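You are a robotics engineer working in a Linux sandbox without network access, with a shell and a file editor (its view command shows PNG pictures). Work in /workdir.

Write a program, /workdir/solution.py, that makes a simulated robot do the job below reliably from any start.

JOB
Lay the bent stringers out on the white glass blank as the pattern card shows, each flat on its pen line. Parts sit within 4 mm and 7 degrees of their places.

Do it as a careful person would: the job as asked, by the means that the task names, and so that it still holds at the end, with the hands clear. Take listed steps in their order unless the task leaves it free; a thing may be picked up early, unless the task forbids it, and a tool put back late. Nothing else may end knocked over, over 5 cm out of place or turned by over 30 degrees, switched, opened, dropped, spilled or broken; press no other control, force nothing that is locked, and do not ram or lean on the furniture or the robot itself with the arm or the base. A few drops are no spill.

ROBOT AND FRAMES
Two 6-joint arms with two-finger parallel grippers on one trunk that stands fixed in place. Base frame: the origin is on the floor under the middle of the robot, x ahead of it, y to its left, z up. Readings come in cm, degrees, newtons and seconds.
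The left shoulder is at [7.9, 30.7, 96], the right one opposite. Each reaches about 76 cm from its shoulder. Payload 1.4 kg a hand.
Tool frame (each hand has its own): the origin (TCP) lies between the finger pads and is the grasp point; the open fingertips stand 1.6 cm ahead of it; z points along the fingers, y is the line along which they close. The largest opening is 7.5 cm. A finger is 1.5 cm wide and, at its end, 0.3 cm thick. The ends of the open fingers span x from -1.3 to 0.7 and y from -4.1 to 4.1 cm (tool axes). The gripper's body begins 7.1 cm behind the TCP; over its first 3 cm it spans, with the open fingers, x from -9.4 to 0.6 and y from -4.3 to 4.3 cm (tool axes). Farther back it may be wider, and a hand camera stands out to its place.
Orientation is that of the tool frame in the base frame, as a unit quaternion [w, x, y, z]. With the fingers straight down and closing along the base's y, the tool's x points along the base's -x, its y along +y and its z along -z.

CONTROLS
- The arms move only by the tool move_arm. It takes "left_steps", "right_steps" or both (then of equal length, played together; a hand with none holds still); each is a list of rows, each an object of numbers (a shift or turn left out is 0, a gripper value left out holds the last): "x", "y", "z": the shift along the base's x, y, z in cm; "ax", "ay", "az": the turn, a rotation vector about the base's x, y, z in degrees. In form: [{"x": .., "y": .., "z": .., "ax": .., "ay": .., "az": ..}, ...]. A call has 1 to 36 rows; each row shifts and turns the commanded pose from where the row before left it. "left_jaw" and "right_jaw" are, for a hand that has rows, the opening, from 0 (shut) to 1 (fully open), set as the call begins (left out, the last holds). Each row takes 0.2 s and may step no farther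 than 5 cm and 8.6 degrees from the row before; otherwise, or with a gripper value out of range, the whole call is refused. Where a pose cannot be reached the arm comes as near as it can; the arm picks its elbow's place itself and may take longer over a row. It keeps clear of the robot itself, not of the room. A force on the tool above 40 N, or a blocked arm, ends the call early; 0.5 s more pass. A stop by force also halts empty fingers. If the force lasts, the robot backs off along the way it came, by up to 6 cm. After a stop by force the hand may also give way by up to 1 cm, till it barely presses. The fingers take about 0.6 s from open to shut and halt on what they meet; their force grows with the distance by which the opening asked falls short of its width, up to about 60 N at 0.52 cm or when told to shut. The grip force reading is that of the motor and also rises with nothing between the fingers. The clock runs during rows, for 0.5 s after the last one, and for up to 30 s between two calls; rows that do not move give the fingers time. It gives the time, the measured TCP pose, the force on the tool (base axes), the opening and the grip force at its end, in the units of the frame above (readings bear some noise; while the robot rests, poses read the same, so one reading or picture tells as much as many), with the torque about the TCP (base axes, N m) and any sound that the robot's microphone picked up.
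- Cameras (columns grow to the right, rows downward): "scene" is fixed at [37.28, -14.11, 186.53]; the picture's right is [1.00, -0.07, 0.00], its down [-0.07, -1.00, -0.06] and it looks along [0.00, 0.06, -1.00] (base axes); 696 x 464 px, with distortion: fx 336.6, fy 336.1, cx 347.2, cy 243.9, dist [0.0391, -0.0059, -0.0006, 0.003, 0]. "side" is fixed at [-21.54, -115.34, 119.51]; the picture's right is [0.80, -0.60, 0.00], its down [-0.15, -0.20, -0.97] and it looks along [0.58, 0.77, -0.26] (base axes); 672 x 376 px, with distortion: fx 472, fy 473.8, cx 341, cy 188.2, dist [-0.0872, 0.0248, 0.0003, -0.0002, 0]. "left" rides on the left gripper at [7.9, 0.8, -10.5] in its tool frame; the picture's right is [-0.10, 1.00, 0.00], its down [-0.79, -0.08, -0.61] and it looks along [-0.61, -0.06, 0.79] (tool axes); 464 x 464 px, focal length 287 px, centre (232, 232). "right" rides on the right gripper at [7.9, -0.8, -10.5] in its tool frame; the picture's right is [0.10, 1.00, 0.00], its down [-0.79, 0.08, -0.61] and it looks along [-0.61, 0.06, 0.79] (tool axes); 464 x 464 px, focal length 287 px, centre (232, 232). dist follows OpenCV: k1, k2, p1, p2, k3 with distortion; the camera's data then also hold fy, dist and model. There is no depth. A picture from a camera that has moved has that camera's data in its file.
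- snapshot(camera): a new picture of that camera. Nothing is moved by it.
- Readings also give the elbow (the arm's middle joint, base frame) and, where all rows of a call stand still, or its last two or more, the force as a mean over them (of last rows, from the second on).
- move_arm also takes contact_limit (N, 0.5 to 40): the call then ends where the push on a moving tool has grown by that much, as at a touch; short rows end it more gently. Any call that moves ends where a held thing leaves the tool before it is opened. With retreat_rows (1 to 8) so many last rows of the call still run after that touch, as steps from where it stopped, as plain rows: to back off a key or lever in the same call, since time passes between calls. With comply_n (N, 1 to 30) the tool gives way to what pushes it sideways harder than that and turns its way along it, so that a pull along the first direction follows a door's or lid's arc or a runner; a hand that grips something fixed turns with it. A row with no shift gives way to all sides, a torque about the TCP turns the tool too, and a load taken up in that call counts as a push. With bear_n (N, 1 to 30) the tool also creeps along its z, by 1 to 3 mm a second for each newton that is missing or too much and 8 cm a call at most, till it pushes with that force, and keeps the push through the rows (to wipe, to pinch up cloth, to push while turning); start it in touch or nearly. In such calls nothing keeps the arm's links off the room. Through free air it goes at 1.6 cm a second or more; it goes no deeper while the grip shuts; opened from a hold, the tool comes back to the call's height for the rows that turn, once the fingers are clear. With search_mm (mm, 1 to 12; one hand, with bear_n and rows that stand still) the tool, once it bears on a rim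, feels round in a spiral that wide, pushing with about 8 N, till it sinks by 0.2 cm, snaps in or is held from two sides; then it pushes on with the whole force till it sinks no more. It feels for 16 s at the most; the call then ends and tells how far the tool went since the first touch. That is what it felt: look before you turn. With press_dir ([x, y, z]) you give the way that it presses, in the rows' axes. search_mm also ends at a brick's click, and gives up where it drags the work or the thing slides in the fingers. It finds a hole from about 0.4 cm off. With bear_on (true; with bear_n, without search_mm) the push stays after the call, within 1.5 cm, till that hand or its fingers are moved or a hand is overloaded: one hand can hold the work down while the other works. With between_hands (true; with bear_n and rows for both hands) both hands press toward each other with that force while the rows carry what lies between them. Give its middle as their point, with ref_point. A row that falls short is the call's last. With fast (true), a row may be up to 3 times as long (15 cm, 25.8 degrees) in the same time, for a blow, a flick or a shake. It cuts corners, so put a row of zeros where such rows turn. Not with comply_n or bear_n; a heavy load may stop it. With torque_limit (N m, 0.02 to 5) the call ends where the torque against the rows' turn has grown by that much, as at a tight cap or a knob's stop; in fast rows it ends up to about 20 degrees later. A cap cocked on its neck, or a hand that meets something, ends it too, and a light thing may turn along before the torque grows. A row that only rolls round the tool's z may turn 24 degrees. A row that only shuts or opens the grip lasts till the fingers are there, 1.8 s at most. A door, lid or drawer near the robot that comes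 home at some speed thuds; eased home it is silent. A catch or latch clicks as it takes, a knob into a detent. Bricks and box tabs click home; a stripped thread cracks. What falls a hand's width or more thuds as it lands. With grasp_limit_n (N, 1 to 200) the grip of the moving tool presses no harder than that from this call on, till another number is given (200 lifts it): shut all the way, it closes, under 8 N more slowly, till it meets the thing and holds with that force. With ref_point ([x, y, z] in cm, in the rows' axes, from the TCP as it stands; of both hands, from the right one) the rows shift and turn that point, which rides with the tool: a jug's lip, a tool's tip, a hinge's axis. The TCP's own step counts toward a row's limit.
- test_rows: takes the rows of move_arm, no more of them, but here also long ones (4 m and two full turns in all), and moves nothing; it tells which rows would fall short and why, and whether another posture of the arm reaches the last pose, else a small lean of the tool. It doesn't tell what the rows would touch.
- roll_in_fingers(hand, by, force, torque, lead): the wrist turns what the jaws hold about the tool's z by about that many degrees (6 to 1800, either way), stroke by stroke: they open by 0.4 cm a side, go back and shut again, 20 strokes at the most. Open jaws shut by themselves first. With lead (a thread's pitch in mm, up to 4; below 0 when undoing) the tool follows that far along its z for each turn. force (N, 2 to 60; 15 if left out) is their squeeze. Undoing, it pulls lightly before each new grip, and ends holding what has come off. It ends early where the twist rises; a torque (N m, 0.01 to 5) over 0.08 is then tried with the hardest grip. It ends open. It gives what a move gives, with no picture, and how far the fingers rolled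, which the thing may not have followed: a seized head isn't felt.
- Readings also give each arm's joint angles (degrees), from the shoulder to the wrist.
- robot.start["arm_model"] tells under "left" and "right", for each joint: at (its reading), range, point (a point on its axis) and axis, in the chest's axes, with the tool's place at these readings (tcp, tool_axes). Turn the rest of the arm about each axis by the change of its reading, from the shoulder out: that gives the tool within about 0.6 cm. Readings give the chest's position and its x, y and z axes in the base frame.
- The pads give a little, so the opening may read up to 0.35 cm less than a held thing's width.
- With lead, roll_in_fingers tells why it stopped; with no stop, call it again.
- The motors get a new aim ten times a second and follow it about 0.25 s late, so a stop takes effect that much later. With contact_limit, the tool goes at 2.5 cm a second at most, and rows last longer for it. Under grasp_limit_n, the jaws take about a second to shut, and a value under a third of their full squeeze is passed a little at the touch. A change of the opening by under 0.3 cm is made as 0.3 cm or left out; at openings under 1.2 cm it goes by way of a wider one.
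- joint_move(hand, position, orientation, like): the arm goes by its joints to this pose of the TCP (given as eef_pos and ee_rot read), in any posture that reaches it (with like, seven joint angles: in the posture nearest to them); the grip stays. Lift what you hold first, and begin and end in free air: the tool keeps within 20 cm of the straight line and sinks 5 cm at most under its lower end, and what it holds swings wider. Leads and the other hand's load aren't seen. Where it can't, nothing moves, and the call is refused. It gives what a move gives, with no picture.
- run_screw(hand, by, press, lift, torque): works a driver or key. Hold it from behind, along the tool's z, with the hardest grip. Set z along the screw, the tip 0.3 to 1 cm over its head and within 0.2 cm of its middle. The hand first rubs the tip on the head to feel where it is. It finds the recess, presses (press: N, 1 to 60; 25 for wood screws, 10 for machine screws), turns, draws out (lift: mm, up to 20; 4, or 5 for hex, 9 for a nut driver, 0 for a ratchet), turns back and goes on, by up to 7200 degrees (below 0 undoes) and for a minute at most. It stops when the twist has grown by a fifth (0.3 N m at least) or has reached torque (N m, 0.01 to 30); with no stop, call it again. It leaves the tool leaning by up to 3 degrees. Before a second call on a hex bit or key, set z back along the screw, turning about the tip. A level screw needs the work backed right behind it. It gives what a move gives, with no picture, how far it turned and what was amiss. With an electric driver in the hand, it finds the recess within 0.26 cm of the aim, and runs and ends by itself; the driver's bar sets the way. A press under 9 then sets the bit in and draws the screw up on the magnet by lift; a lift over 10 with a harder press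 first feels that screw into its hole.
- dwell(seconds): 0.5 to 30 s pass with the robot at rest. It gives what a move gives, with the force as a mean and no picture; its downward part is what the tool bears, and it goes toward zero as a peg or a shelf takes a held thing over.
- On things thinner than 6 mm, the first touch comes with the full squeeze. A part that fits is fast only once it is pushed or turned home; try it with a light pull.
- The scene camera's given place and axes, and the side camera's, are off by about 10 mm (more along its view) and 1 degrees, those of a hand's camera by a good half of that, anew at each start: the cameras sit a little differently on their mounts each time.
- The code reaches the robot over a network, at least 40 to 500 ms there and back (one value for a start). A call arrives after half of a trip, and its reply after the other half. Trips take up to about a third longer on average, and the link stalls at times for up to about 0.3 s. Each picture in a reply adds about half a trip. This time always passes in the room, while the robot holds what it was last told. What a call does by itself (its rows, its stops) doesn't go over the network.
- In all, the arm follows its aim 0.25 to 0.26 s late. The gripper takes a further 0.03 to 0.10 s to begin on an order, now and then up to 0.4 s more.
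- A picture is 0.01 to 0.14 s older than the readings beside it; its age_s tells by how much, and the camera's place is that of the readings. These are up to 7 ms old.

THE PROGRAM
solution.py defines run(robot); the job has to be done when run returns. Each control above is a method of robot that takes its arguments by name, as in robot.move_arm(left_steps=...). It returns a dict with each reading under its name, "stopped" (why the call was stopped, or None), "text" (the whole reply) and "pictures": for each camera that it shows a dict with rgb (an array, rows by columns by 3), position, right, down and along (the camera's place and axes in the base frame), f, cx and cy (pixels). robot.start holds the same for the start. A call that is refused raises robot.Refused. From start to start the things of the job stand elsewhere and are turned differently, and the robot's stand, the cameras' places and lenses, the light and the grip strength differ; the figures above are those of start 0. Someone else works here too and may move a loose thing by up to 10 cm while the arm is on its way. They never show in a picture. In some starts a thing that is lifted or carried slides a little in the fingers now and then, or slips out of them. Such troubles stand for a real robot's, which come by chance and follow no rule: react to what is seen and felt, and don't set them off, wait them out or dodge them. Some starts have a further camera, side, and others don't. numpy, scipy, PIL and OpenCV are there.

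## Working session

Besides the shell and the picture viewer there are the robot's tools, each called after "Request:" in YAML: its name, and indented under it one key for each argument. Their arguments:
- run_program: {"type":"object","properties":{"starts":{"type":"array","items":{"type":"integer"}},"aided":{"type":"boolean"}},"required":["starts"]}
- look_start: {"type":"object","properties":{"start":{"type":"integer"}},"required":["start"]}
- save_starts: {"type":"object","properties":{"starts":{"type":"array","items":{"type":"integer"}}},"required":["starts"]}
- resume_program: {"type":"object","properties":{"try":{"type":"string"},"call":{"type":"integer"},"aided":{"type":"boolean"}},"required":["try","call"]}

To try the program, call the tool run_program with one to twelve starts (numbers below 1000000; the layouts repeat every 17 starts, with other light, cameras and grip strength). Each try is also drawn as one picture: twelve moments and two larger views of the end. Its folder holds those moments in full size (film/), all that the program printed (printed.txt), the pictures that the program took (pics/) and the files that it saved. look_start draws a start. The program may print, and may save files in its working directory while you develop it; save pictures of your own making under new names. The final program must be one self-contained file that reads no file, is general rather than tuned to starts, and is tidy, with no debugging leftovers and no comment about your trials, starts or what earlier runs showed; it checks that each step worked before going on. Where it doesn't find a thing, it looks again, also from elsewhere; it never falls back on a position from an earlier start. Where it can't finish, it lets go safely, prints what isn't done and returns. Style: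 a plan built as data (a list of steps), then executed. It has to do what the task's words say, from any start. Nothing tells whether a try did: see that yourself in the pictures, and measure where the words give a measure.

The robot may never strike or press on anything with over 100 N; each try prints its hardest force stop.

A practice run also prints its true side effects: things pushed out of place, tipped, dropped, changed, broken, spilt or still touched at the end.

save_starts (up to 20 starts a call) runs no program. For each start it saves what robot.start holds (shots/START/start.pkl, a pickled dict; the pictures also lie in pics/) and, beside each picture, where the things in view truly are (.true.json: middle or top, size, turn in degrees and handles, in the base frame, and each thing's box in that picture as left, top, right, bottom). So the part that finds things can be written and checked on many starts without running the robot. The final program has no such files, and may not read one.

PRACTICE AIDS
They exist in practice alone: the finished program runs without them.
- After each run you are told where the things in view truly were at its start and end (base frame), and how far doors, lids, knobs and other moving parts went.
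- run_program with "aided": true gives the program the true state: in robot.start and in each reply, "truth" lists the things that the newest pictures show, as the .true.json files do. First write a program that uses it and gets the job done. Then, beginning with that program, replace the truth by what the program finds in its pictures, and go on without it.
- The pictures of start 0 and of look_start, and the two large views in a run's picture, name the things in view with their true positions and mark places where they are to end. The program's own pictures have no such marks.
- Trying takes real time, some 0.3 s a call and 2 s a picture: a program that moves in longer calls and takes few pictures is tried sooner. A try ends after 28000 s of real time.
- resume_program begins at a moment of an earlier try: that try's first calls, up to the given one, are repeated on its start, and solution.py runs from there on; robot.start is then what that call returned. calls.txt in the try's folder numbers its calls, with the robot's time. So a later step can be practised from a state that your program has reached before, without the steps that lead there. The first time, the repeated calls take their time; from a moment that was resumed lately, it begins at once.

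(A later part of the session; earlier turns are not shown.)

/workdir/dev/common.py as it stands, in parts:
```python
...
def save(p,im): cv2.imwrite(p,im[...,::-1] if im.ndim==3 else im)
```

```bash
cd /workdir/dev; cp ../solution.py bak/final_031.py; cat build.sh final.sh dbg.py; cat replay.py; cat rp.py; cat lg.sh; sed -n 420,706p ../solution.py
```

```text
#!/bin/bash
# build.sh [extra files]: library -> lib.py ; library + extra -> ../solution.py
cd /workdir/dev; cat p[0-9]_*.py > lib.py; cat lib.py "$@" > ../solution.py
#!/bin/bash
# final.sh: the library without its log hooks -> ../solution.py
cd /workdir/dev; cat p[0-9]_*.py > lib.py
python3 - <<'PY'
import re
s=open('lib.py').read()
s=s.replace('def note(*a):\n    pass\n\n\n','')
s=re.sub(r'^ +note\(.*\)\n','',s,flags=re.M)
assert 'note(' not in s
compile(s,'solution.py','exec')
open('../solution.py','w').write(s)
PY


# ---- development log
import pickle, time
np.set_printoptions(precision=2,suppress=True,linewidth=200)
_LOG=open('debug.txt','w'); _T0=time.time(); _N=[0]; _VIEWS=[]; _FIT=['']; _REP=[]
_NAMES={'long corner stringer':'black','short corner stringer':'red','hook stringer':'orange','square loop stringer':'green','zigzag stringer':'blue'}
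def _w(*a): print(f"[{_N[0]}]",*a,file=_LOG,flush=True)
_print=print
def print(*a,**k):
    if 'file' in k: return _print(*a,**k)
    _w('##',*a); _print(*a,**k)
def _slim(v): return dict(rgb=cv2.imencode('.jpg',v.rgb,[1,92])[1],T=v.T,f=v.f,centre=v.centre,hand=v.hand,opening=v.opening,joints=v.joints,n=_N[0],lines=[])
def _c(p): return p.T[:3,3].round(1)
def note(tag,*a):
    if tag=='look': _VIEWS.append(_slim(a[0])); _VIEWS[-1]['tag']='look'; _VIEWS[-1]['fit']={'blank':_FIT[0]}; _VIEWS[-1]['slack']=a[0].slack
    elif tag=='locate':
        f=a[1].fit; _FIT[0]=f"{f['blank'][0]}/{f['blank'][1]}"
        for n in MOVABLE:
            mv=gap(_JOB[0].world.pose(n),_JOB[0].world.pose(n,a[1].x))[0]
            if astray(*f[n],40,.6) or mv>.3: _w(f'   weak {n} {f[n][0]}/{f[n][1]} slack {a[0].slack} mv {mv:.1f}')
    elif tag=='check':
        job=a[0]; _w('CHECK',len(job.laid()),' '.join(f'{t}:{m[0]:.2f}/{m[1]:.0f}' for t,p in job.laid().items() for m in [misfit(p,job.line(t))]))
    elif tag=='parts':
        job,views=a; _w('PARTS',len(job.parts),len(views),' '.join(f"{p.kind[:3]}{_c(p)}{p.merit:.2f}" for p in job.parts if not hasattr(p,'_m')))
        for p in job.parts: p._m=p.merit
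        if len(views)<13:
            for v in views: _VIEWS.append(_slim(v)); _VIEWS[-1]['tag']='scan'; _VIEWS[-1]['lines']=[p.line() for p in job.parts]
    elif tag=='pick':
        job,m,share,g=a; _VIEWS[-1]['tag']='pick'; _VIEWS[-1]['lines']=[m.part.line()]
        _w(f"PICK v{len(_VIEWS)-1} {m.part.kind} {_c(m.part)} ->{m.goal.target} {m.hand} cost {m.cost:.1f} open {m.opening} pr {m.pressed} z {m.tool[:3,2]} share {share:.2f} moved {g[0]:.2f} {g[1]:.1f} t={time.time()-_T0:.0f}")
    elif tag=='shut':
        arm,tool=a; _w(f"  shut w {arm.opening:.2f} off {apply(inv(tool),arm.tool()[:3,3])} F {arm.force.round(0)}")
    elif tag=='hover':
        arm,share,off,g,grip=a; _VIEWS[-1]['tag']='hover'; _VIEWS[-1]['lines']=[p.line() for p in _JOB[0].parts]
        _w(f"  hover v{len(_VIEWS)-1} share {share:.2f} off {off} ang {g[1]:.1f} grip {grip[:3,3]} n {grip[:3,2]} F {arm.force.round(0)} sl {_VIEWS[-1]['slack']} {_VIEWS[-1]['fit']['blank']}")
    elif tag=='laid':
        job,m,share=a; _VIEWS[-1]['tag']='laid'; _VIEWS[-1]['lines']=[p.line() for p in job.parts]
        _w(f"  laid v{len(_VIEWS)-1} share {share:.2f}",'' if m.goal.target is None else np.round(misfit(m.part,job.line(m.goal.target)),2),len(job.laid()))
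    elif tag=='blank':
        k,B,out,up=a; t=''; rb=_JOB[0].robot
        if 'truth' in rb.start and k.inset:
            T=rb.snapshot(camera='scene')['truth']; T=T if isinstance(T,list) else T['things']; x=[t for t in T if 'blank' in t['name']][0]; t=f"TRUE {x['centre']} {x['yaw']} tilt {x['tilt']}"
        _w('blank',B[:3,3].round(1),f"roll {np.degrees(squared(B)[2,1]):.0f} out {out:.1f}",*[f"| {(-d).round(1)} {np.degrees(rotvec(m.tool()[:3,:3]@k.hold(m,B,0,0)[:3,:3].T)).round(0)} F{m.force.round(0)}" for m,d in zip(k.pitches,k.lacks(B,0))],t)
    elif tag=='end':
        job=a[0]; _w('END',len(job.laid()),job.world.pose('blank')[:3,3],f"t={time.time()-_T0:.0f}")
    else: _w(tag,*a)
    if tag in ('STEP','end') and _JOB[0].blank is not None:
        import copy; j=copy.copy(_JOB[0]); j.robot=None; j.arms={}; j.held=None; j.relief=None; w=j.world=copy.copy(j.world); w.tips={}
        try: pickle.dump(dict(world={k:({n:vars(t) for n,t in v.items()} if k=='things' else v) for k,v in vars(w).items()},parts=[vars(p) for p in j.parts],job={k:v for k,v in vars(j).items() if k not in ('world','parts')}),open(f'job_{_N[0]}.pkl','wb'))
        except Exception as e: _w('nopickle',e)
_JOB=[None]; _init=Job.__init__
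def _i(self,robot): _JOB[0]=self; _init(self,robot)
Job.__init__=_i
class _R:
    def __init__(s,r): s._r=r; s.start=r.start; s.Refused=r.Refused
    def __getattr__(s,k):
        f=getattr(s._r,k)
        def g(**o):
            _N[0]+=1; r=f(**o)
            _REP.append((k,o,{q:({c:{x:y for x,y in p.items() if x!='rgb'} for c,p in v.items()} if q=='pictures' else v) for q,v in r.items()},{h:m.command for h,m in _JOB[0].arms.items()}))
            return r
        return g
_run=run
def run(robot):
    for h in SIDE:
        if h not in robot.start['pictures']: robot.start['pictures'][h]=robot.snapshot(camera=h)['pictures'][h]
    try: _run(_R(robot))
    finally:
        pickle.dump(_VIEWS,open('views.pkl','wb')); pickle.dump((robot.start,_REP),open('replies.pkl','wb'))
        j=_JOB[0]; pickle.dump(dict(parts=[(p.kind,p.T) for p in j.parts],x=j.world.x,blank=j.world.pose('blank')),open('end.pkl','wb'))
"""replay.py run [last call]: feeds a run's recorded replies to its own solution.py; dumps every locate's inputs."""
import sys,os,glob,pickle,importlib.util,numpy as np,cv2,copy
from multiprocessing import Pool
class Stop(BaseException): pass
class Robot:
    class Refused(Exception): pass
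    def __init__(s,run,last):
        s.start,s.R=pickle.load(open(run+'/replies.pkl','rb')); s.n=0; s.last=min(last,len(s.R)); s.bad=0
        s.pics=sorted((f for f in glob.glob(run+'/pics/*.png') if not os.path.basename(f).startswith('000')),key=lambda f:int(os.path.basename(f).split('_')[0]))
    def __getattr__(s,k):
        def f(**o):
            if s.n>=s.last or s.R[s.n][0]!=k: raise Stop(f'{s.n} {k}')
            r=copy.deepcopy(s.R[s.n][2]); s.n+=1
            if k=='snapshot':
                s.file=s.pics.pop(0); p=r['pictures'][o['camera']]; p['rgb']=cv2.imread(s.file)[...,::-1].copy(); s.pic={**p,'rgb':s.file,'call':s.n}
            return r
        return f
def load(path):
    spec=importlib.util.spec_from_file_location('lib',path); m=importlib.util.module_from_spec(spec); sys.modules['lib']=m; spec.loader.exec_module(m); return m
def job(name):
    cv2.setNumThreads(1)
    run='/workdir/runs/'+name; os.makedirs('/tmp/rp/'+name,exist_ok=True); os.chdir('/tmp/rp/'+name)
    sys.stdout=open('out.txt','w')
    m=load(run+'/solution.py'); rb=Robot(run,10**6); ev=[]
    pic,loc,put,bw=m.Arm.picture,m.Job.locate,m.World.put,m.build_world
    def picture(self):
        v=pic(self); v.src=dict(pic=rb.pic,hand=v.hand,opening=v.opening); return v
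    def locate(self,view):
        rods=[(p.kind,m.inv(self.blank)@p.T,p.T,p.stale) for p in self.parts]
        W=self.world; before=dict(x=W.x.copy(),P=W.P.copy(),blank=W.things['blank'].base.copy())
        ok=loc(self,view); ev.append(dict(view.src,rods=rods,ok=ok,T=view.T,B=W.pose('blank'),before=before,n=rb.n)); return ok
    def build(world,views):
        ev.append(dict(survey=[v.src for v in views],layout={n:world.pose(n) for n in world.things},mounts=world.nominal)); bw(world,views)
        ev[-1]['world']=pickle.dumps(world)
    m.Arm.picture,m.Job.locate,m.build_world=picture,locate,build
    try: m.run(rb); res='end'
    except Stop as e: res=f'stop {e}'
    pickle.dump(ev,open('/tmp/rp/'+name+'.pkl','wb')); sys.stdout=sys.__stdout__
    return f'{name} {res} of {len(rb.R)}, {len(ev)} events'
if __name__=='__main__':
    with Pool(2,maxtasksperchild=1) as p:
        for s in p.imap(job,sys.argv[1:]): print(s,flush=True)
"""rp.py RUN LAST : replays a run's replies to its own solution.py up to call LAST; pickles the job's state to /tmp/job_RUN_LAST.pkl"""
import sys,os,pickle,numpy as np,cv2,copy,glob,importlib.util
from replay import Stop,load
class Robot:
    class Refused(Exception): pass
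    def __init__(s,run,last):
        s.start,s.R=pickle.load(open(run+'/replies.pkl','rb')); s.n=0; s.last=min(last,len(s.R))
        s.pics=sorted((f for f in glob.glob(run+'/pics/*.png') if not os.path.basename(f).startswith('000')),key=lambda f:int(os.path.basename(f).split('_')[0]))
        s.short={int(l[1:l.index(']')]) for l in open(run+'/debug.txt') if '] short' in l or 'fell short' in l}
    def __getattr__(s,k):
        def f(**o):
            if s.n>=s.last or s.R[s.n][0]!=k: raise Stop(f'{s.n} {k}')
            r=copy.deepcopy(s.R[s.n][2]); s.n+=1
            r.setdefault('text','out of reach' if s.n in s.short else '')
            if k=='snapshot': r['pictures'][o['camera']]['rgb']=cv2.imread(s.pics.pop(0))[...,::-1].copy()
            return r
        return f
name,last=sys.argv[1],int(sys.argv[2]); cv2.setNumThreads(1)
run='/workdir/runs/'+name; os.makedirs('/tmp/rp/'+name,exist_ok=True); os.chdir('/tmp/rp/'+name)
m=load(run+'/solution.py'); rb=Robot(run,last)
try: m.run(rb)
except Stop as e: print('stop',e)
j=m._JOB[0]; j.robot=None
for a in j.arms.values(): a.robot=None
pickle.dump(j,open(f'/tmp/job_{name}_{last}.pkl','wb'))
#!/bin/bash
# lg.sh run... : short log
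for r in "$@"; do echo "== $r"; f=/workdir/runs/$r/debug.txt; echo "picks $(grep -c PICK $f) looks $(grep -c PARTS $f) hovers $(grep -c hover $f) weak $(grep -c weak $f)"; grep -B2 "##" $f | grep -v "^--\|STEP\|hover\|laid\|\] blank" | sed 's/the force on the tool.*//; s/ t=.*//; s/Trouble: the //; s/fingers do not hold the//; s/ stringer; they are//' | cut -c1-140; grep "CHECK\|END\|find \|short" $f | cut -c1-190; done
    ends = (BEAM + [[-0.4], [0.4]] - view.T[:3, 3])[:, None, None] / np.where(abs(rays) < 1e-9, 1e-9, rays)
    return ends.max(0).min(-1) > np.maximum(ends.min(0).max(-1), 0)


def astray(fit, due, least=30, share=0.55):
    """Whether at least so many points of a thing's outline and marks should show, and less than a share does."""
    return due.sum() >= least and fit.sum() < share * due.sum()


class Thing:
    """A large thing with straight edges that the cameras find their bearings by."""

    def __init__(self, T, free, spread, outline, contrast):
        self.base, self.free, self.spread, self.rim = T, free, np.array(spread, float), outline
        self.outline, self.contrast = along_lines([outline], 0.8, 0.6)[:2], contrast
        self.pen, self.ribs, self.index, self.facing = None, [], None, np.array([0, 0, 1.0])

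    def marks(self, eye):
        """What shows from an eye in the thing's frame: (points, ways, band's span or None, contrast, weight)."""
        def plain(P, steepness):
            far = np.linalg.norm(eye - P, axis=1)
            return (eye[2] > steepness * far) & (far < 42)

        def faces_eye(P, ways):
            return ((eye - P) * np.cross(ways, self.facing)).sum(1)

        side_shows = faces_eye(*self.outline) > 0
        sharp = [a[~side_shows & (not self.ribs or plain(self.outline[0], 0.33))] for a in self.outline]
        if self.pen is not None:
            some = plain(self.pen[0], 0.4)
            return [(*sharp, None, self.contrast, 0.35), (*(a[some] for a in self.pen), np.zeros(3), 0.03, 1.0)]
        if self.ribs:
            outlines = [rectangle(hx, hy, RIB_HEIGHT / 2, (x, y)) for x, y, hx, hy in self.ribs]
            P, ways, _ = along_lines(outlines, 0.9, 0.25)
            some = (faces_eye(P, ways) > 1.0) & plain(P, 0.42)
            return [(*sharp, None, self.contrast, 0.5), (P[some], ways[some], np.array([0, 0, RIB_HEIGHT]), 0.12, 0.7)]
        return [(*self.outline, None, self.contrast, 0.3 - 0.15 * side_shows)]


class World:
    """A Kalman filter over both arms' joint errors, their cameras' mounts and the large things' poses."""

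    ARM_SPREAD = np.r_[np.radians([0.55, 0.6, 0.8, 3, 1.6, 2.5]), 0, 0.0006, 0.0005, 0.007, 0.006, 0,
                       [0.01] * 3, 0.45, 0.45, 0.7, [0.12] * 3] + 1e-6
    SAG = np.array([0, 0.0013, 0.0002, 0.0065, 0.0045, 0])
    PLAY = np.radians([0.08, 0.08, 0.1, 0.15, 0.2, 0.2])

    def __init__(self, mounts):
        self.nominal = mounts
        self.things = {}
        self.arm = {"left": np.arange(21), "right": 21 + np.arange(21)}
        self.tips = {}
        self.spread = np.r_[self.ARM_SPREAD, self.ARM_SPREAD]
        self.x, self.P = np.zeros(42), np.diag(self.spread ** 2)

    def put(self, name, thing):
        """Adds a thing, or forgets all that was known of its pose."""
        if name in self.things:
            thing.index = self.things[name].index
        else:
            thing.index = len(self.x) + np.arange(len(thing.free))
            self.x, self.P, self.spread = (np.pad(a, (0, len(thing.free))) for a in (self.x, self.P, self.spread))
        self.x[thing.index], self.P[thing.index], self.P[:, thing.index] = 0, 0, 0
        self.P[thing.index, thing.index], self.spread[thing.index] = thing.spread ** 2, thing.spread
        self.things[name] = thing

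    def pose(self, name, x=None):
        thing, change = self.things[name], np.zeros(6)
        change[thing.free] = (self.x if x is None else x)[thing.index]
        return thing.base @ twist(change)

    def middle(self):
        return (self.pose("left")[:2, 3] + self.pose("right")[:2, 3]) / 2

    def card(self):
        """The card's pose; until it has been seen, the nearest that it could have."""
        if "card" in self.things:
            return self.pose("card")
        return planar(*(self.middle() + (14, 0) if self.things else IN_FRONT + (6, 0)), 0, TABLE)

    def mount(self, hand, x=None):
        return self.nominal[hand] @ twist((self.x if x is None else x)[self.arm[hand][12:18]])

    def errors(self, hand, a, x=None):
        """By how much the joints truly differ from their readings a, and the shift that the arm's zeroing adds."""
        e = (self.x if x is None else x)[self.arm[hand]]
        shift = fk(hand, ZEROED[hand])[:3, 3] - fk(hand, ZEROED[hand] + e[:6])[:3, 3] + e[18:]
        return e[:6] + (self.SAG + e[6:12]) * added_load(hand, a), shift

    def tool(self, hand, a, x=None):
        """The true pose of the tool at the joint readings a."""
        turns, shift = self.errors(hand, a, x)
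        return shifted(fk(hand, a + turns), shift)

    def reading_for(self, hand, T):
        """The pose that the arm reads when its tool is truly at T."""
        turns, shift = self.errors(hand, ik(hand, T)[0])
        a = ik(hand, shifted(T, -shift))[0]
        return fk(hand, a - self.errors(hand, a - turns)[0])

    def camera_model(self, view, x):
        """The camera's pose by the joints, its change with the state, and the spread that play adds."""
        points, axes, _ = links(view.hand, view.joints)
        T = self.tool(view.hand, view.joints, x) @ self.mount(view.hand, x)
        joints = np.vstack([axes.T, np.cross(points, axes).T])
        points, axes, tool = links(view.hand, ZEROED[view.hand])
        zeroing = np.vstack([np.zeros((3, 6)), np.cross(axes, tool[:3, 3] - points).T])
        A = np.zeros((6, len(x)))
        A[:, self.arm[view.hand]] = np.hstack([joints - zeroing, joints * added_load(view.hand, view.joints),
                                               adjoint(T), np.eye(6)[:, 3:]])
        play = np.hstack([joints * self.PLAY * view.slack, adjoint(T) * np.r_[[0.0005] * 3, [0.03] * 3]])
        back = np.linalg.inv(adjoint(T))
        return T, A, back @ play @ play.T @ back.T

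    def hide_robot(self, view, margin):
        """Gives a view the pose that the joints tell of, and masks what it shows of the hand and the beam."""
        view.T, mount = self.camera_model(view, self.x)[0], self.mount(view.hand)
        mask = behind_beam(view).astype(np.uint8)
        for side in (1, -1):
            for piece in finger_outline(side, view.opening):
                fill_hull(mask, view.project(piece, mount))
        for front, half, low in ((1.4, 2.6 + view.opening / 2, -5.7), (0.8, 4.5, -7.0)):
            fill_hull(mask, view.project(list(itertools.product((-9, front), (-half, half), (low, -9))), mount))
        view.hidden = cv2.dilate(mask, disc(margin))

    def covered(self, name, P, eye, outline=False):
        """Whether the blank or a slab hides points of another thing, or is the white ground of its white outline."""
        hidden = np.zeros(len(P), bool)
        for other in {"blank", *SIDE} - {name}:
            T = inv(self.pose(other))
            Q, E = apply(T, P), apply(T, eye)
            through = abs(Q + (E - Q) * (-Q[:, 2:] / (E[2] - Q[:, 2:])))[:, :2].max(1)
            hidden |= (Q[:, 2] < -0.2) & (np.minimum(through, abs(Q[:, :2]).max(1)) < 11.7)
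            hidden |= outline & (Q[:, 2] > 0.6) & (through < 11.7)
        return hidden

    def edges(self, view, name, T, thing_pose, reach_of):
        """Looks for a thing's marks near where they should show; also counts the outline's and others that should."""
        found, due = [], np.zeros(2, int)
        for local, ways, span, contrast, weight in self.things[name].marks(apply(inv(thing_pose), T[:3, 3])):
            P, ways = apply(thing_pose, local), ways @ thing_pose[:3, :3].T
            far = np.linalg.norm(P - T[:3, 3], axis=1)
            show = (sample(view.blind, view.project(P, T), 1, True) == 0) & ((P - T[:3, 3]) @ T[:3, 2] > 3) & (far < 55)
            show &= ~self.covered(name, P, T[:3, 3], span is None)
            if not show.any():
                continue
            local, P, ways, weight = local[show], P[show], ways[show], (weight * show)[show]
            normal = Across(view, P, ways, 0, T).normal
            reach = reach_of(pixel_jacobian(view, T, P, normal))
            if span is None:
                depth = np.clip(reach / 2, 3, 20).astype(int)
                cut = Across(view, P, ways, int(reach.max() + depth.max() / 2) + 2, T)
                sums = cut.sums(view.log, view.blind)
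                response = cut.window(sums, -3, -1) - cut.window(sums, 1, 3)
                least = np.minimum(response, cut.window(sums, -depth, -1) - cut.window(sums, 1, depth))
                weight = weight * np.minimum(1, 5 / depth)
            else:
                width = abs(((view.project(P + span / 2, T) - view.project(P - span / 2, T)) * normal).sum(1))
                cut = Across(view, P, ways, int(min(reach.max(), 12) + width.max() / 2) + 5, T)
                least, response = cut.band(cut.sums(-view.log, view.blind), width)
                least[reach > 12] = 0
                weight = weight * np.minimum(1, 3 / (width + 0.1))
            offset, height = cut.peaks(response, least > contrast, reach)
            ok = height > 0
            sort = np.full(len(P), int(span is not None))
            due[sort[0]] += (ok | np.isfinite(least[:, abs(cut.offsets) < 1]).all(1)).sum()
            found.append(np.c_[local, cut.uv + cut.normal * offset[:, None], cut.normal, weight, reach, sort][ok])
        return (np.vstack(found) if found else np.zeros((0, 10))), due

    def equations(self, view, x, own, seen, narrowing, scale=0.6):
        """The normal equations of one view over the state and the view's own small error."""
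        n = len(x)
        T, A, play = self.camera_model(view, x)
        T = T @ twist(own)
        H, g, fit = np.zeros((n + 6, n + 6)), np.zeros(n + 6), {}
        H[n:, n:] = np.linalg.inv(play)
        g[n:] = H[n:, n:] @ own
        for name, (E, due) in seen.items():
            P = apply(self.pose(name, x), E[:, :3])
            r = ((view.project(P, T) - E[:, 3:5]) * E[:, 5:7]).sum(1)
            w = E[:, 7] ** 2 / (1 + (r / np.maximum(E[:, 8] / narrowing, scale)) ** 2) ** 2
            J, G = pixel_jacobian(view, T, P, E[:, 5:7]), self.relative(name, x, T, A)
            H += G.T @ (J.T @ (J * w[:, None])) @ G
            g += G.T @ (J.T @ (w * r))
            near = abs(r) < np.maximum(1.2, 0.1 * view.f[0] / np.linalg.norm(P - T[:3, 3], axis=1))
            fit[name] = np.bincount(E[near, 9].astype(int), minlength=2), due
        return H, g, fit

    def relative(self, name, x, T, A):
        """How a thing moves against the camera when the state and the view's own error change."""
        G = -np.hstack([A, adjoint(T)])
        G[:, self.things[name].index] += adjoint(self.pose(name, x))[:, self.things[name].free]
        return G

    def settle(self, view, x, own, seen, narrowings):
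        """Solves for the state and the view's own error from the edges seen."""
        n = len(x)
        prior = np.pad(np.linalg.inv(self.P), (0, 6))
        for narrowing in narrowings:
            H, g, fit = self.equations(view, x, own, seen, narrowing)
            step = np.linalg.solve(H + prior, -g - prior[:, :n] @ (x - self.x))
            x, own = x + step[:n], own + step[n:]
        return x, own, np.linalg.inv(H + prior), fit

    def follow(self, view):
        """Seeks the edges ever more narrowly, as the view's pose gets surer."""
        x, own, spread, _ = self.settle(view, self.x, np.zeros(6), {}, (1,))
        for _ in range(8):
            T, A, _ = self.camera_model(view, x)
            T, seen = T @ twist(own), {}
            for name in self.things:
                G = self.relative(name, x, T, A)
                C = G @ spread @ G.T
                seen[name] = self.edges(view, name, T, self.pose(name, x),
                                        lambda J: np.clip(2.5 * np.sqrt(((J @ C) * J).sum(1)), 2.5, 60))
            x, own, settled, _ = self.settle(view, x, own, seen, (2, 4, 6))
            if all(len(E) == 0 or np.percentile(E[:, 8], 75) < 3 for E, _ in seen.values()):
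                break
            spread = 0.2 * spread + settled
        x, own, settled, fit = self.settle(view, x, own, seen, (6,))
        return Fix(*np.sum(list(fit.values()), (0, 2)), fit, x, settled[:-6, :-6], own, seen, view.slack)

    def locate(self, view, trials, rods=()):
        """Sets the view's true pose from the edges that no rod hides, allowing for more mishaps till they fit."""
        self.hide_robot(view, 3 if view.hand in self.tips else 22)
        view.blind = view.hidden.copy()
        for line in rods:
            view.draw(view.blind, line, round(0.7 * view.f[0] / np.linalg.norm(line.mean(0) - view.T[:3, 3])))
        before, doubted, best = self.P, MOVABLE, None
        for doubt, view.slack in trials:
            if doubt and not doubted:
                continue
            self.P = before.copy()
            for name in MOVABLE:
                self.loosen(name, doubt if name in doubted else 0.01)
            fix = self.follow(view)
            if best is None or fix.count > 1.1 * best.count + 6:
                best = fix
            doubted = [name for name in MOVABLE if astray(*best.fit[name], 50 if name in SIDE else 20, 0.7)]
            if not doubted and best.count >= 0.8 * best.due - 6:
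                break
        self.P, view.own, view.seen, view.slack = before, best.own, best.seen, best.slack
        view.T = self.camera_model(view, best.x)[0] @ twist(best.own)
        return best

    def learn(self, fix):
        self.x, self.P = fix.x, fix.P

    def move(self, name, T):
        """Takes it that a thing now lies near the pose T."""
        thing = self.things[name]
        thing.base, thing.spread = T, 0.2 * thing.spread
        self.put(name, thing)
        self.loosen(name, 1.0)

    def loosen(self, name, doubt):
        """Allows for a thing's having shifted by about so many cm."""
        thing = self.things[name]
        self.P[thing.index, thing.index] += (doubt * np.array([0.02, 0.02, 0.07, 1, 1, 0.2])[thing.free]) ** 2

    def adjust(self, views, scales=(0.6, 0.6, 0.6)):
        """Solves for the whole state from the views' edges and the fingertips, heeding misfits up to the scales."""
        n = len(self.x)
        for scale in scales:
            H = np.diag(self.spread ** -2.0)
            g = H @ self.x
            for hand, (view, uv) in self.tips.items():
                T, P = self.mount(hand), np.repeat(apex_points(view.opening), 2, 0)
                normals = np.tile(np.eye(2), (2, 1))
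                J = np.zeros((4, n))
                J[:, self.arm[hand][12:18]] = -pixel_jacobian(view, T, P, normals) @ adjoint(T) / 0.15
                H += J.T @ J
                g += J.T @ (view.project(P[::2], T) - uv).ravel() / 0.15
            parts = []
            for view in views:
                Hv, gv, _ = self.equations(view, self.x, view.own, view.seen, 6, scale)
                K = np.linalg.solve(Hv[n:, n:], np.c_[Hv[n:, :n], gv[n:]])
                H += Hv[:n, :n] - Hv[:n, n:] @ K[:, :n]
                g += gv[:n] - Hv[:n, n:] @ K[:, n]
                parts.append(K)
            step = np.linalg.solve(H, -g)
            self.x, self.P = self.x + step, np.linalg.inv(H)
            for view, K in zip(views, parts):
                view.own = view.own - K[:, n] - K[:, :n] @ step
        for view in views:
            view.T = self.camera_model(view, self.x)[0] @ twist(view.own)
```

```bash
cd /workdir/runs/032_start77; ls pics | grep png | awk 'NR<400' | tr '\n' ' '; cat pics/$(ls pics | grep json | sed -n 60p)
```

```text
000_left.png 000_right.png 000_scene.png 000_side.png 004_scene.png 007_right.png 009_right.png 012_right.png 014_right.png 017_right.png 019_right.png 022_right.png 024_right.png 027_right.png 029_right.png 032_right.png 034_right.png 037_right.png 039_right.png 042_right.png 047_left.png 049_left.png 052_left.png 054_left.png 057_left.png 059_left.png 062_left.png 064_left.png 067_left.png 069_left.png 072_left.png 074_left.png 077_left.png 079_left.png 081_left.png 085_right.png 097_right.png 102_right.png 105_right.png 107_right.png 111_left.png 113_left.png 115_left.png 119_right.png 129_right.png 135_right.png 137_right.png 139_right.png 143_left.png 145_left.png 147_left.png 151_right.png 161_right.png 166_right.png 168_right.png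 170_right.png 174_left.png 176_left.png 178_left.png 182_right.png 191_right.png 197_right.png 199_right.png 201_right.png 205_left.png 207_left.png 209_left.png 213_right.png 223_right.png 228_right.png 232_right.png 237_right.png 239_right.png 241_right.png 245_left.png 247_left.png 249_left.png 253_right.png 262_right.png 268_right.png 270_right.png 272_right.png 275_left.png 277_left.png 279_left.png 283_right.png 292_right.png 297_right.png 299_right.png 302_right.png 305_left.png 307_left.png 309_left.png 313_right.png 315_right.png 317_right.png 319_right.png 321_right.png 333_right.png 338_right.png 343_right.png 345_right.png 355_right.png 360_right.png 362_right.png 364_right.png 367_left.png 369_left.png 371_left.png 375_right.png 382_right.png 393_right.png 396_right.png 401_right.png 403_right.png 412_right.png 415_right.png 420_right.png 424_left.png 434_left.png 439_left.png 444_left.png 446_left.png 456_left.png 459_left.png 463_left.png 468_left.png 472_right.png 474_right.png 476_right.png 479_right.png 481_right.png 483_right.png 485_right.png 488_left.png 490_left.png 492_left.png 495_right.png 505_right.png 507_right.png 509_right.png 511_right.png 513_right.png 515_right.png 517_right.png 520_left.png 522_left.png 524_left.png 528_right.png 537_right.png 542_right.png 544_right.png 546_right.png 549_left.png 551_left.png 553_left.png 557_right.png 566_right.png 569_right.png 574_right.png 579_left.png 580_right.png 615_right.png 617_right.png 619_right.png 623_left.png 625_left.png 627_left.png 629_left.png 631_left.png 633_left.png 635_left.png 638_right.png 640_right.png 642_right.png 644_right.png 647_left.png 657_left.png 662_left.png 665_left.png 670_left.png 672_left.png 681_left.png 686_left.png 691_left.png 694_right.png 704_right.png 709_right.png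 713_right.png 717_right.png 721_right.png 726_right.png 729_left.png 731_left.png 733_left.png 735_left.png 737_left.png 746_left.png 750_left.png 755_left.png 760_left.png 761_right.png 796_left.png 798_left.png 800_left.png 803_right.png 805_right.png 807_right.png 809_right.png 811_right.png 813_right.png 816_left.png 818_left.png 820_left.png 823_right.png 833_right.png 836_right.png 841_right.png 843_right.png 845_right.png 847_right.png 850_left.png 852_left.png 854_left.png 857_right.png 866_right.png 871_right.png 875_right.png 881_right.png 883_right.png 885_right.png 887_right.png 890_left.png 892_left.png 894_left.png {"position": [43.58, -16.9, 91.32], "right": [0.9831, 0.1679, -0.0735], "down": [0.1782, -0.7819, 0.5974], "along": [0.0428, -0.6004, -0.7985], "f": 287.0, "cx": 232.0, "cy": 232.0, "age_s": 0.033}
```

```bash
cd /workdir/runs/032_start77/pics; python3 -c "
from PIL import Image, ImageDraw
N='097 129 161 191 223 262 292 355 537 566 833 866'.split()
M=Image.new('RGB',(464*4,464*3))
for i,n in enumerate(N):
    im=Image.open(n+'_right.png').convert('RGB'); ImageDraw.Draw(im).text((5,5),n,fill=(255,0,255)); M.paste(im,(464*(i%4),464*(i//4)))
M.save('/workdir/dev/m77.png')"
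```

```text
(no output)
```

View /workdir/dev/m77.png

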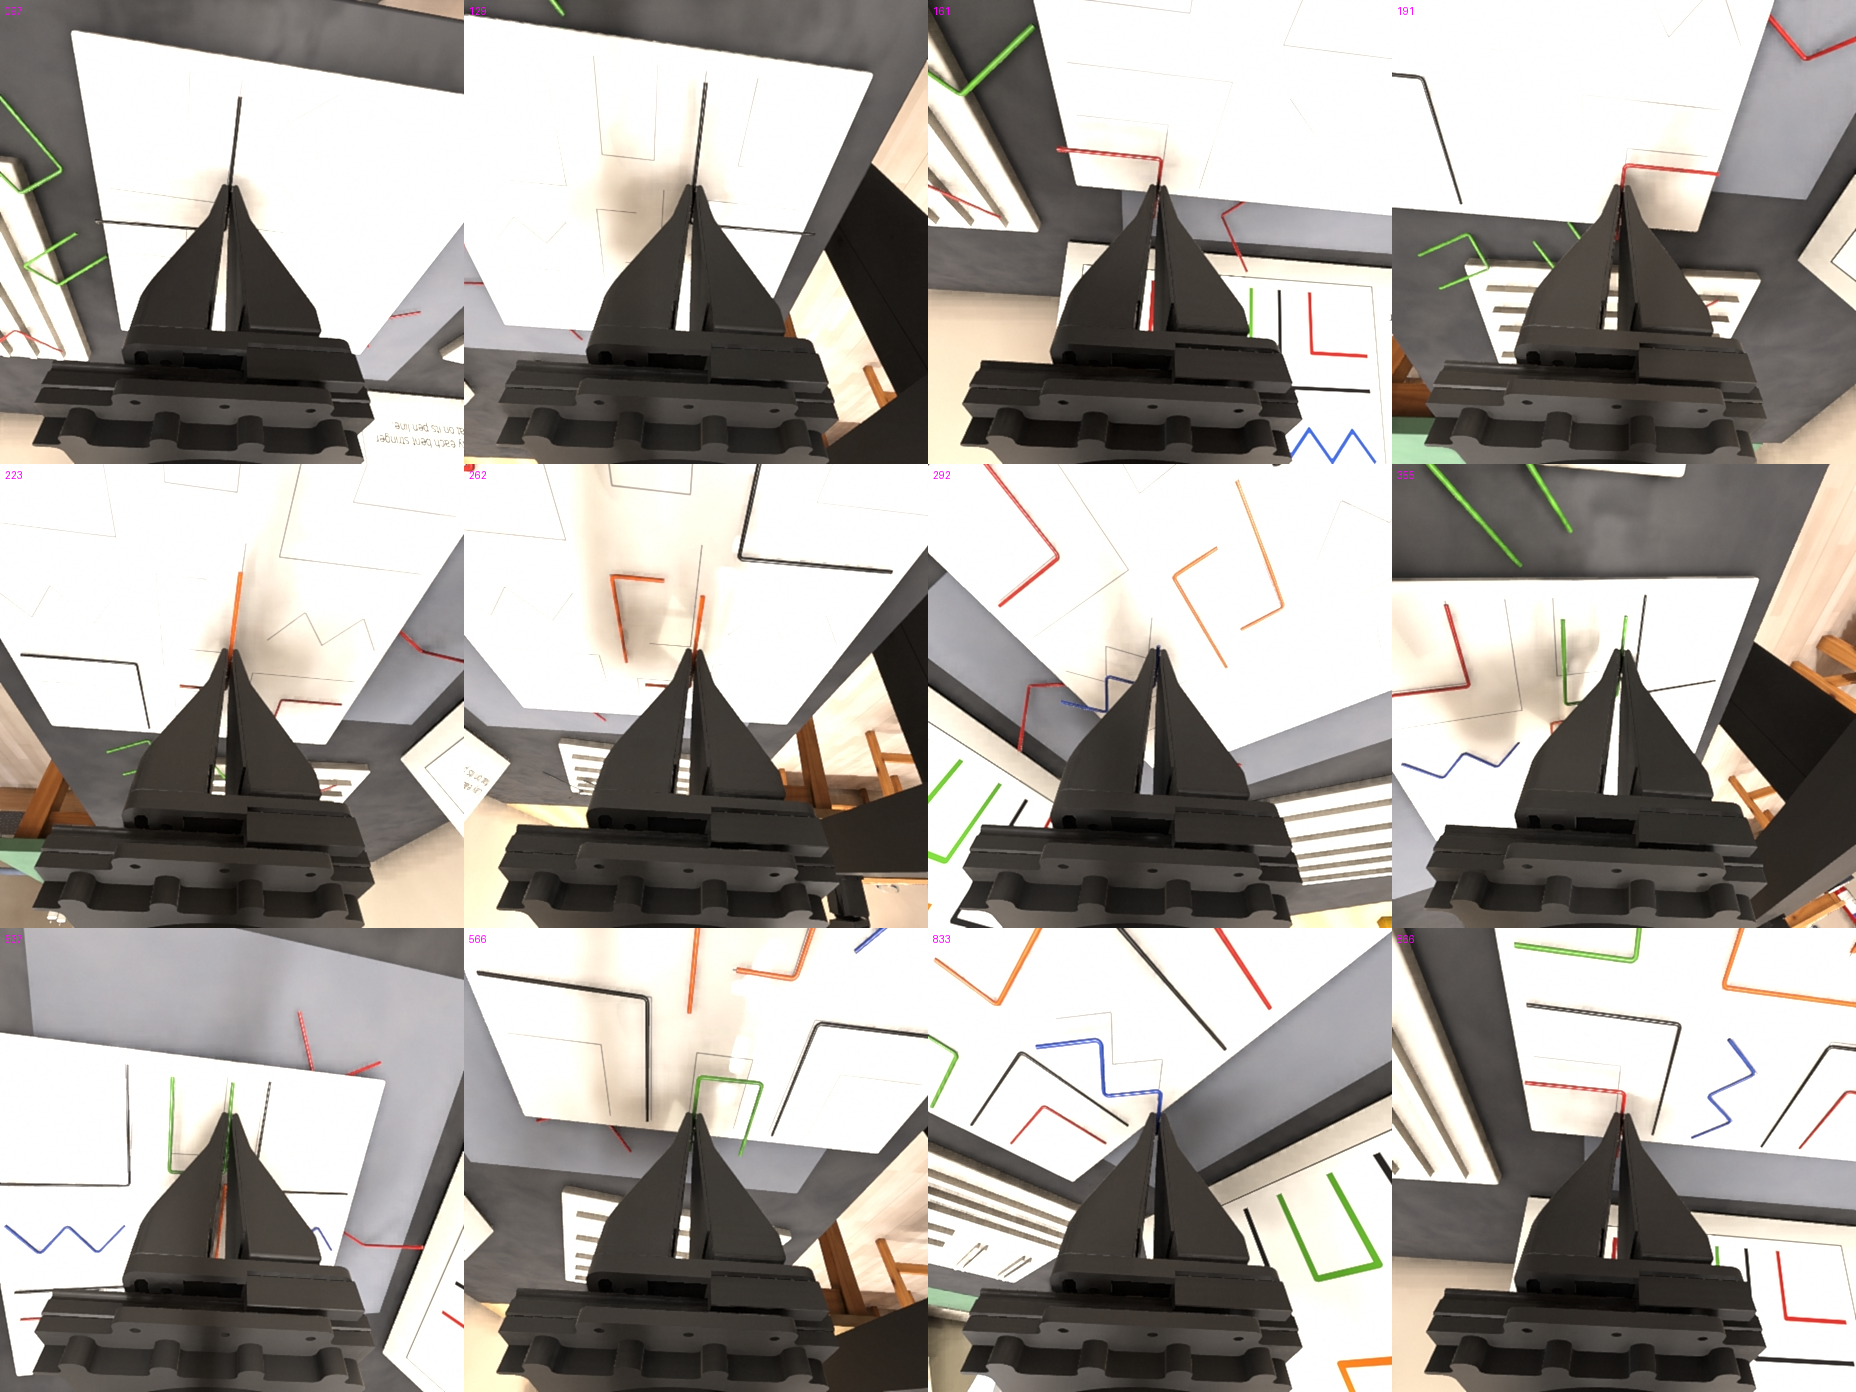

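```bash
cd /workdir/dev; cat bench.py; echo ------; cat b9.py; echo ------; cat sub.py; ls /tmp/rp | head -60; nproc; sed -n 242,298p ../solution.py; sed -n 340,384p ../solution.py; sed -n 786,884p ../solution.py; grep -n "^TRIALS" ../solution.py
```

```text
import sys,pickle,time; sys.path.insert(0,'/workdir/dev')
import lib
from lib import *
from multiprocessing import Pool
np.set_printoptions(precision=2,suppress=True,linewidth=200)
def view_of(e,W):
    p=dict(e['pic']); p['rgb']=cv2.imread(p['rgb'])[...,::-1].copy(); return hand_view(p,e['hand'],e['opening'],W.nominal[e['hand']])
def load(name):
    ev=pickle.load(open(f'/tmp/rp/{name}.pkl','rb')); k=max(i for i,e in enumerate(ev) if 'survey' in e)
    return pickle.loads(ev[k]['world']),ev[k+1:]
def restore(W,e):
    b=e['before']; W.x,W.P=b['x'].copy(),b['P'].copy(); W.things['blank'].base=b['blank'].copy()
def overlay(W,v,rods=()):
    im=cv2.resize(v.rgb[...,::-1],None,fx=2,fy=2,interpolation=cv2.INTER_CUBIC).copy(); x=v.state[0]
    im[cv2.resize(v.blind,None,fx=2,fy=2)>0]//=2
    for n,t in W.things.items():
        T=W.pose(n,x)
        for P,*_ in t.marks(apply(inv(T),v.T[:3,3])):
            P=apply(T,P); P=P[(P-v.T[:3,3])@v.T[:3,2]>3]
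            for u in v.project(P)*2+.5: cv2.circle(im,tuple(np.clip(u,-99,2000).round().astype(int)),1,(0,200,0),-1)
        for u in v.seen[n][0][:,3:5]*2+.5: cv2.circle(im,tuple(u.round().astype(int)),1,(255,0,255),-1)
    return im
def sheet(ims,cols,f,s=620):
    ims=[cv2.resize(i,(s,s),interpolation=cv2.INTER_AREA) for i in ims]; ims+=[ims[0]*0]*(-len(ims)%cols)
    cv2.imwrite(f,np.vstack([np.hstack(ims[i:i+cols]) for i in range(0,len(ims),cols)]))
RUNS='019_start32 019_start23 019_start27 019_start28 019_start19 019_start25 019_start17 019_start18 018_start3 018_start9'.split()
------
from bench import *
def job(run):
    cv2.setNumThreads(1); W,ev=load(run); L=pickle.load(open(f'/tmp/rp/{run}.new','rb')); out=[]
    O={(r[1],r[2]):r for r in pickle.load(open('/tmp/b7_old.pkl','rb')) if r[0]==run[-2:] and r[3]==0}
    for i in range(len(ev)):
        n=max(MOVABLE,key=lambda n:O[i,n][6]+O[i,n][7])
        if n=='blank': continue
        (x,P0,base),rods,*_=L[i]; W.x,W.P=x.copy(),P0.copy()
        th=W.things['blank']; new=blank_at(base); th.rim,th.outline,th.base=new.rim,new.outline,base
        v=view_of(ev[i],W); fix=W.locate(v,TRIALS,rods)
        out.append((run[-2:],i,*O[i,n][4:8],*fix.fit[n][0],*fix.fit[n][1],fix.slack,gap(v.T,ev[i]['T'])[0]))
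    return out
if __name__=='__main__':
    with Pool(2) as p: R=sum(p.map(job,RUNS,1),[])
    A=np.array([r[2:] for r in R],float); print(len(A),'old',A[:,:2].sum(0)/A[:,2:4].sum(0),'new',A[:,4:6].sum(0)/A[:,6:8].sum(0),np.percentile(A[:,9],[50,90,99]))
    for r,a in zip(R,A):
        if abs(a[1]-a[5])>12 or a[4:6].sum()<.55*a[6:8].sum(): print(r[:2],a)
------
def sub(f,*pairs):
    s=open(f).read()
    for a,b in zip(pairs[::2],pairs[1::2]):
        assert s.count(a)==1,(f,a,s.count(a))
        s=s.replace(a,b)
    open(f,'w').write(s)
018_start3
018_start3.new
018_start3.pkl
018_start9
018_start9.new
018_start9.pkl
019_start17
019_start17.new
019_start17.pkl
019_start18
019_start18.new
019_start18.pkl
019_start19
019_start19.new
019_start19.pkl
019_start23
019_start23.new
019_start23.pkl
019_start25
019_start25.new
019_start25.pkl
019_start27
019_start27.new
019_start27.pkl
019_start28
019_start28.new
019_start28.pkl
019_start32
019_start32.new
019_start32.pkl
026_start34
026_start36
2
class View:
    """A picture with its camera; T is the camera's pose in the world."""

    def __init__(self, picture):
        self.rgb = np.ascontiguousarray(picture["rgb"])
        axes = np.array([picture["right"], picture["down"], picture["along"]], float).T
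        u, _, v = np.linalg.svd(axes)
        self.T = pose(u @ v, picture["position"])
        self.f = np.array([picture["f"], picture.get("fy", picture["f"])])
        self.centre = np.array([picture["cx"], picture["cy"]]) - 0.5
        self.dist = picture.get("dist")
        grey = self.rgb.astype(np.float32).mean(2)
        self.log = np.log(cv2.GaussianBlur(grey, (0, 0), 0.6) + 8)
        self.hidden = np.zeros(grey.shape, np.uint8)

    def project(self, P, T=None):
        T = self.T if T is None else T
        Q = (np.asarray(P) - T[:3, 3]) @ T[:3, :3]
        xy = Q[..., :2] / np.maximum(Q[..., 2:], 0.5)
        if self.dist is not None:
            k1, k2, p1, p2, k3 = self.dist
            x, y = np.clip(xy[..., 0], -1.6, 1.6), np.clip(xy[..., 1], -1.6, 1.6)
            r = x * x + y * y
            g = 1 + r * (k1 + r * (k2 + r * k3))
            xy = np.stack([x * g + 2 * p1 * x * y + p2 * (r + 2 * x * x),
                           y * g + p1 * (r + 2 * y * y) + 2 * p2 * x * y], -1)
        return xy * self.f + self.centre

    def rays(self):
        """The way that each pixel of a hand camera looks."""
        u, v = np.meshgrid(*((np.arange(n) - c) / f for n, c, f in zip(self.log.shape[::-1], self.centre, self.f)))
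        return np.dstack([u, v, np.ones_like(u)]) @ self.T[:3, :3].T

    def draw(self, mask, line, width):
        """Marks where a polyline shows."""
        if ((line - self.T[:3, 3]) @ self.T[:3, 2]).min() > 3:
            cv2.polylines(mask, [np.round(self.project(line)).astype(np.int32)], False, 1, max(width, 2))


def disc(radius):
    return cv2.getStructuringElement(cv2.MORPH_ELLIPSE, (2 * radius + 1,) * 2)


def blur(image, sigma):
    return cv2.GaussianBlur(image, (0, 0), sigma)


def sample(image, uv, outside=np.nan, nearest=False):
    """The image's values at pixel places of any shape (..., 2)."""
    places = uv.reshape(-1, 2).astype(np.float32)
    count = len(places)
    places = np.vstack([places, np.zeros((-count % 1024 + 1024, 2), np.float32)]).reshape(-1, 1024, 2)
    values = cv2.remap(image, places, None, cv2.INTER_NEAREST if nearest else cv2.INTER_LINEAR,
                       borderMode=cv2.BORDER_CONSTANT, borderValue=(float(outside),) * 4)
    return values.reshape((-1,) + image.shape[2:])[:count].reshape(uv.shape[:-1] + image.shape[2:])


class Across:
    """Cuts through a picture, square to given 3D lines, in steps of half a pixel."""

    def __init__(self, view, P, ways, reach, T=None, spread=2):
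        self.view = view
        self.uv = view.project(P, T)
        along = units(view.project(P + 0.05 * ways, T) - self.uv)
        self.normal = np.c_[-along[:, 1], along[:, 0]]
        self.offsets = np.arange(-2 * reach, 2 * reach + 1) / 2
        self.line = self.uv[:, None] + self.normal[:, None] * self.offsets[:, None]
        self.places = self.line[:, :, None] + along[:, None, None] * np.arange(-spread, spread + 1)[:, None]

    def sums(self, image, blind):
        """Running sums of the image and of its blind pixels along each cut."""
        values = sample(image, self.places, 0).mean(2)
        unseen = sample(blind, self.line, 1, True) > 0
        return [np.cumsum(np.pad(v, ((0, 0), (1, 0))), 1, dtype=np.float32) for v in (values, unseen)]

    def window(self, sums, first, last):
        """The mean from first to last (in steps, for each cut) round every place; nan where blind."""
        k = np.arange(len(self.offsets))
        low, high = k + np.reshape(first, (-1, 1)), k + np.reshape(last, (-1, 1)) + 1
        outside = (low < 0) | (high > len(k))
        rows = np.arange(len(self.uv))[:, None]
        total, unseen = (s[rows, np.clip(high, 0, len(k))] - s[rows, np.clip(low, 0, len(k))] for s in sums)
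        return np.where(outside | (unseen > 0), np.nan, total / (high - low))

    def band(self, sums, width):
        """How far a band of that width (pixels) stands out above both its sides, and above their mean."""
        h = np.clip(np.round(width - 0.5), 1, 24).astype(int)
        middle = self.window(sums, -h, h)
        left, right = self.window(sums, -h - 5, -h - 3), self.window(sums, h + 3, h + 5)
        return middle - np.maximum(left, right), middle - (left + right) / 2

    def peaks(self, response, allowed, reach):
        """For each cut the offset and height of the best peak within reach; height 0 where there is none."""
        r = np.nan_to_num(response, nan=np.inf)
        peak = np.zeros(r.shape, bool)
        peak[:, 1:-1] = (r[:, 1:-1] >= r[:, :-2]) & (r[:, 1:-1] > r[:, 2:]) & np.isfinite(r[:, 1:-1])
        near = np.abs(self.offsets) / np.reshape(reach, (-1, 1))
        merit = np.where(peak & allowed & (near <= 1), response * (1 - 0.4 * near), 0)
        rows, j = np.arange(len(r)), np.clip(merit.argmax(1), 1, r.shape[1] - 2)
        a, b, c = (np.where(merit[rows, j] > 0, response[rows, j + d], 0) for d in (-1, 0, 1))
        return self.offsets[j] + 0.25 * (a - c) / np.minimum(a - 2 * b + c, -1e-9), b

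    thing = Thing(T, PLANAR, [0.02, 0.5, 0.5], rim @ ry(CARD_LEAN).T, 0.3)
    thing.facing = -ry(CARD_LEAN)[:, 0]
    return thing


def hand_view(picture, hand, opening, mount):
    view = View(picture)
    view.hand, view.opening, view.slack = hand, opening, 1.0
    view.joints = ik(hand, view.T @ inv(mount))[0]
    return view


def read_pose(reply, hand):
    q = reply[hand + "_ee_rot"]
    return pose(Rotation.from_quat([*q[1:], q[0]]).as_matrix(), reply[hand + "_eef_pos"])


def planar(x, y, turn, z):
    return pose(rz(turn), (x, y, z))


def best_marks(world, name, views, options):
    """Of several things that may lie there, the one whose marks the views bear out best."""
    def merit(thing):
        world.things[name] = thing
        counts = [world.edges(view, name, view.T, thing.base, lambda J: np.full(len(J), 2.5)) for view in views]
        return sum(len(E) - 0.3 * due.sum() for E, due in counts)

    before = world.things[name]
    best = max(options, key=merit)
    world.things[name] = before
    return best


def heading(T):
    return math.atan2(T[1, 0], T[0, 0])


def refine_search(world, name, views, T, reach, turns=(-5, -2.5, 0, 2.5, 5)):
    """Searches for a thing round the pose T, first coarsely and then finely: (pose, score)."""
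    for step in (1.0, 0.25):
        guesses = [pose(rz(math.radians(t)) @ T[:3, :3], T[:3, 3] + (dx, dy, 0)) for t in turns
                   for dx in np.arange(-reach[0], reach[0] + 0.01, step)
                   for dy in np.arange(-reach[1], reach[1] + 0.01, step)]
        T, score = world.search(name, views, guesses)
        reach, turns = (1, 1), (-1.5, -0.7, 0, 0.7, 1.5)
    return T, score


def build_world(world, views):
    """Turns the rough outlines into the full model: pen lines, ribs, mat and card, and both arms' errors."""
    for hand in SIDE:
        world.measure_tips([view for view in views if view.hand == hand and view.opening > 7])
    world.adjust([])
    for doubt in (1.0, 0.5, 0.15):
        world.P = np.diag((doubt * world.spread) ** 2)
        for view in views:
            world.locate(view, TRIALS[:1])
            view.own = np.zeros(6)
        world.adjust(views, (60 * doubt, 30 * doubt, 15 * doubt, 4, 2, 1))
        if doubt > 0.2:
            for name, thing in world.things.items():
                T = refine_search(world, name, views, world.pose(name), (6, 6))[0]
                thing.base = planar(*T[:2, 3], heading(T), thing.base[2, 3])
                world.put(name, thing)
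    options = {"blank": [blank_at(world.pose("blank") @ pose(rz(q * np.pi / 2)), 0.15) for q in range(2)]}
    for name in SIDE:
        options[name] = [slab_at(world.pose(name) @ pose(rz(q * np.pi / 2)), ribs, 0.15)
                         for ribs in RIBS for q in range(4)]
    for name, things in options.items():
        near = sorted(views, key=lambda view: -len(view.seen[name][0]))[:4]
        thing = best_marks(world, name, near, things)
        if name == "blank":
            thing.base = planar(*thing.base[:2, 3], heading(thing.base), TABLE + 0.85)
        world.put(name, thing)
    middle = world.middle()
    for name, make, centre, reach, z in (("mat", mat_at, middle, (8, 8), TABLE + MAT_THICK),
                                         ("card", card_at, middle + (17, 0), (7, 16), TABLE)):
        world.put(name, make(planar(*centre, 0, z)))
        T, score = refine_search(world, name, views, world.pose(name), reach)
        if score > 0.12:
            world.put(name, make(T))
        else:
            del world.things[name]
    for learn in (True, False):
        for view in views:
            fix = world.locate(view, [trial for trial in TRIALS if not trial[0]])
            if learn:
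                world.learn(fix)
        world.adjust(views)


# ------------------------------------------------------------ the stringers

CHANNEL = {"black": 0, "red": 1, "orange": 1, "green": 2, "blue": 3}
COLOURS = [(0.4, 0.9, 0.26), (2.27, 0.5, 0.18), (-1.92, 0.5, 0.22)]    # hue, its range, usual strength
UNSEEN = np.float32(200)
SHAPES = {kind: line - line.mean(0) for kind, line in PATTERN}

401:TRIALS = [(0, 1), (0, 3), (0.4, 1), (1.5, 1), (0, 7)]
```

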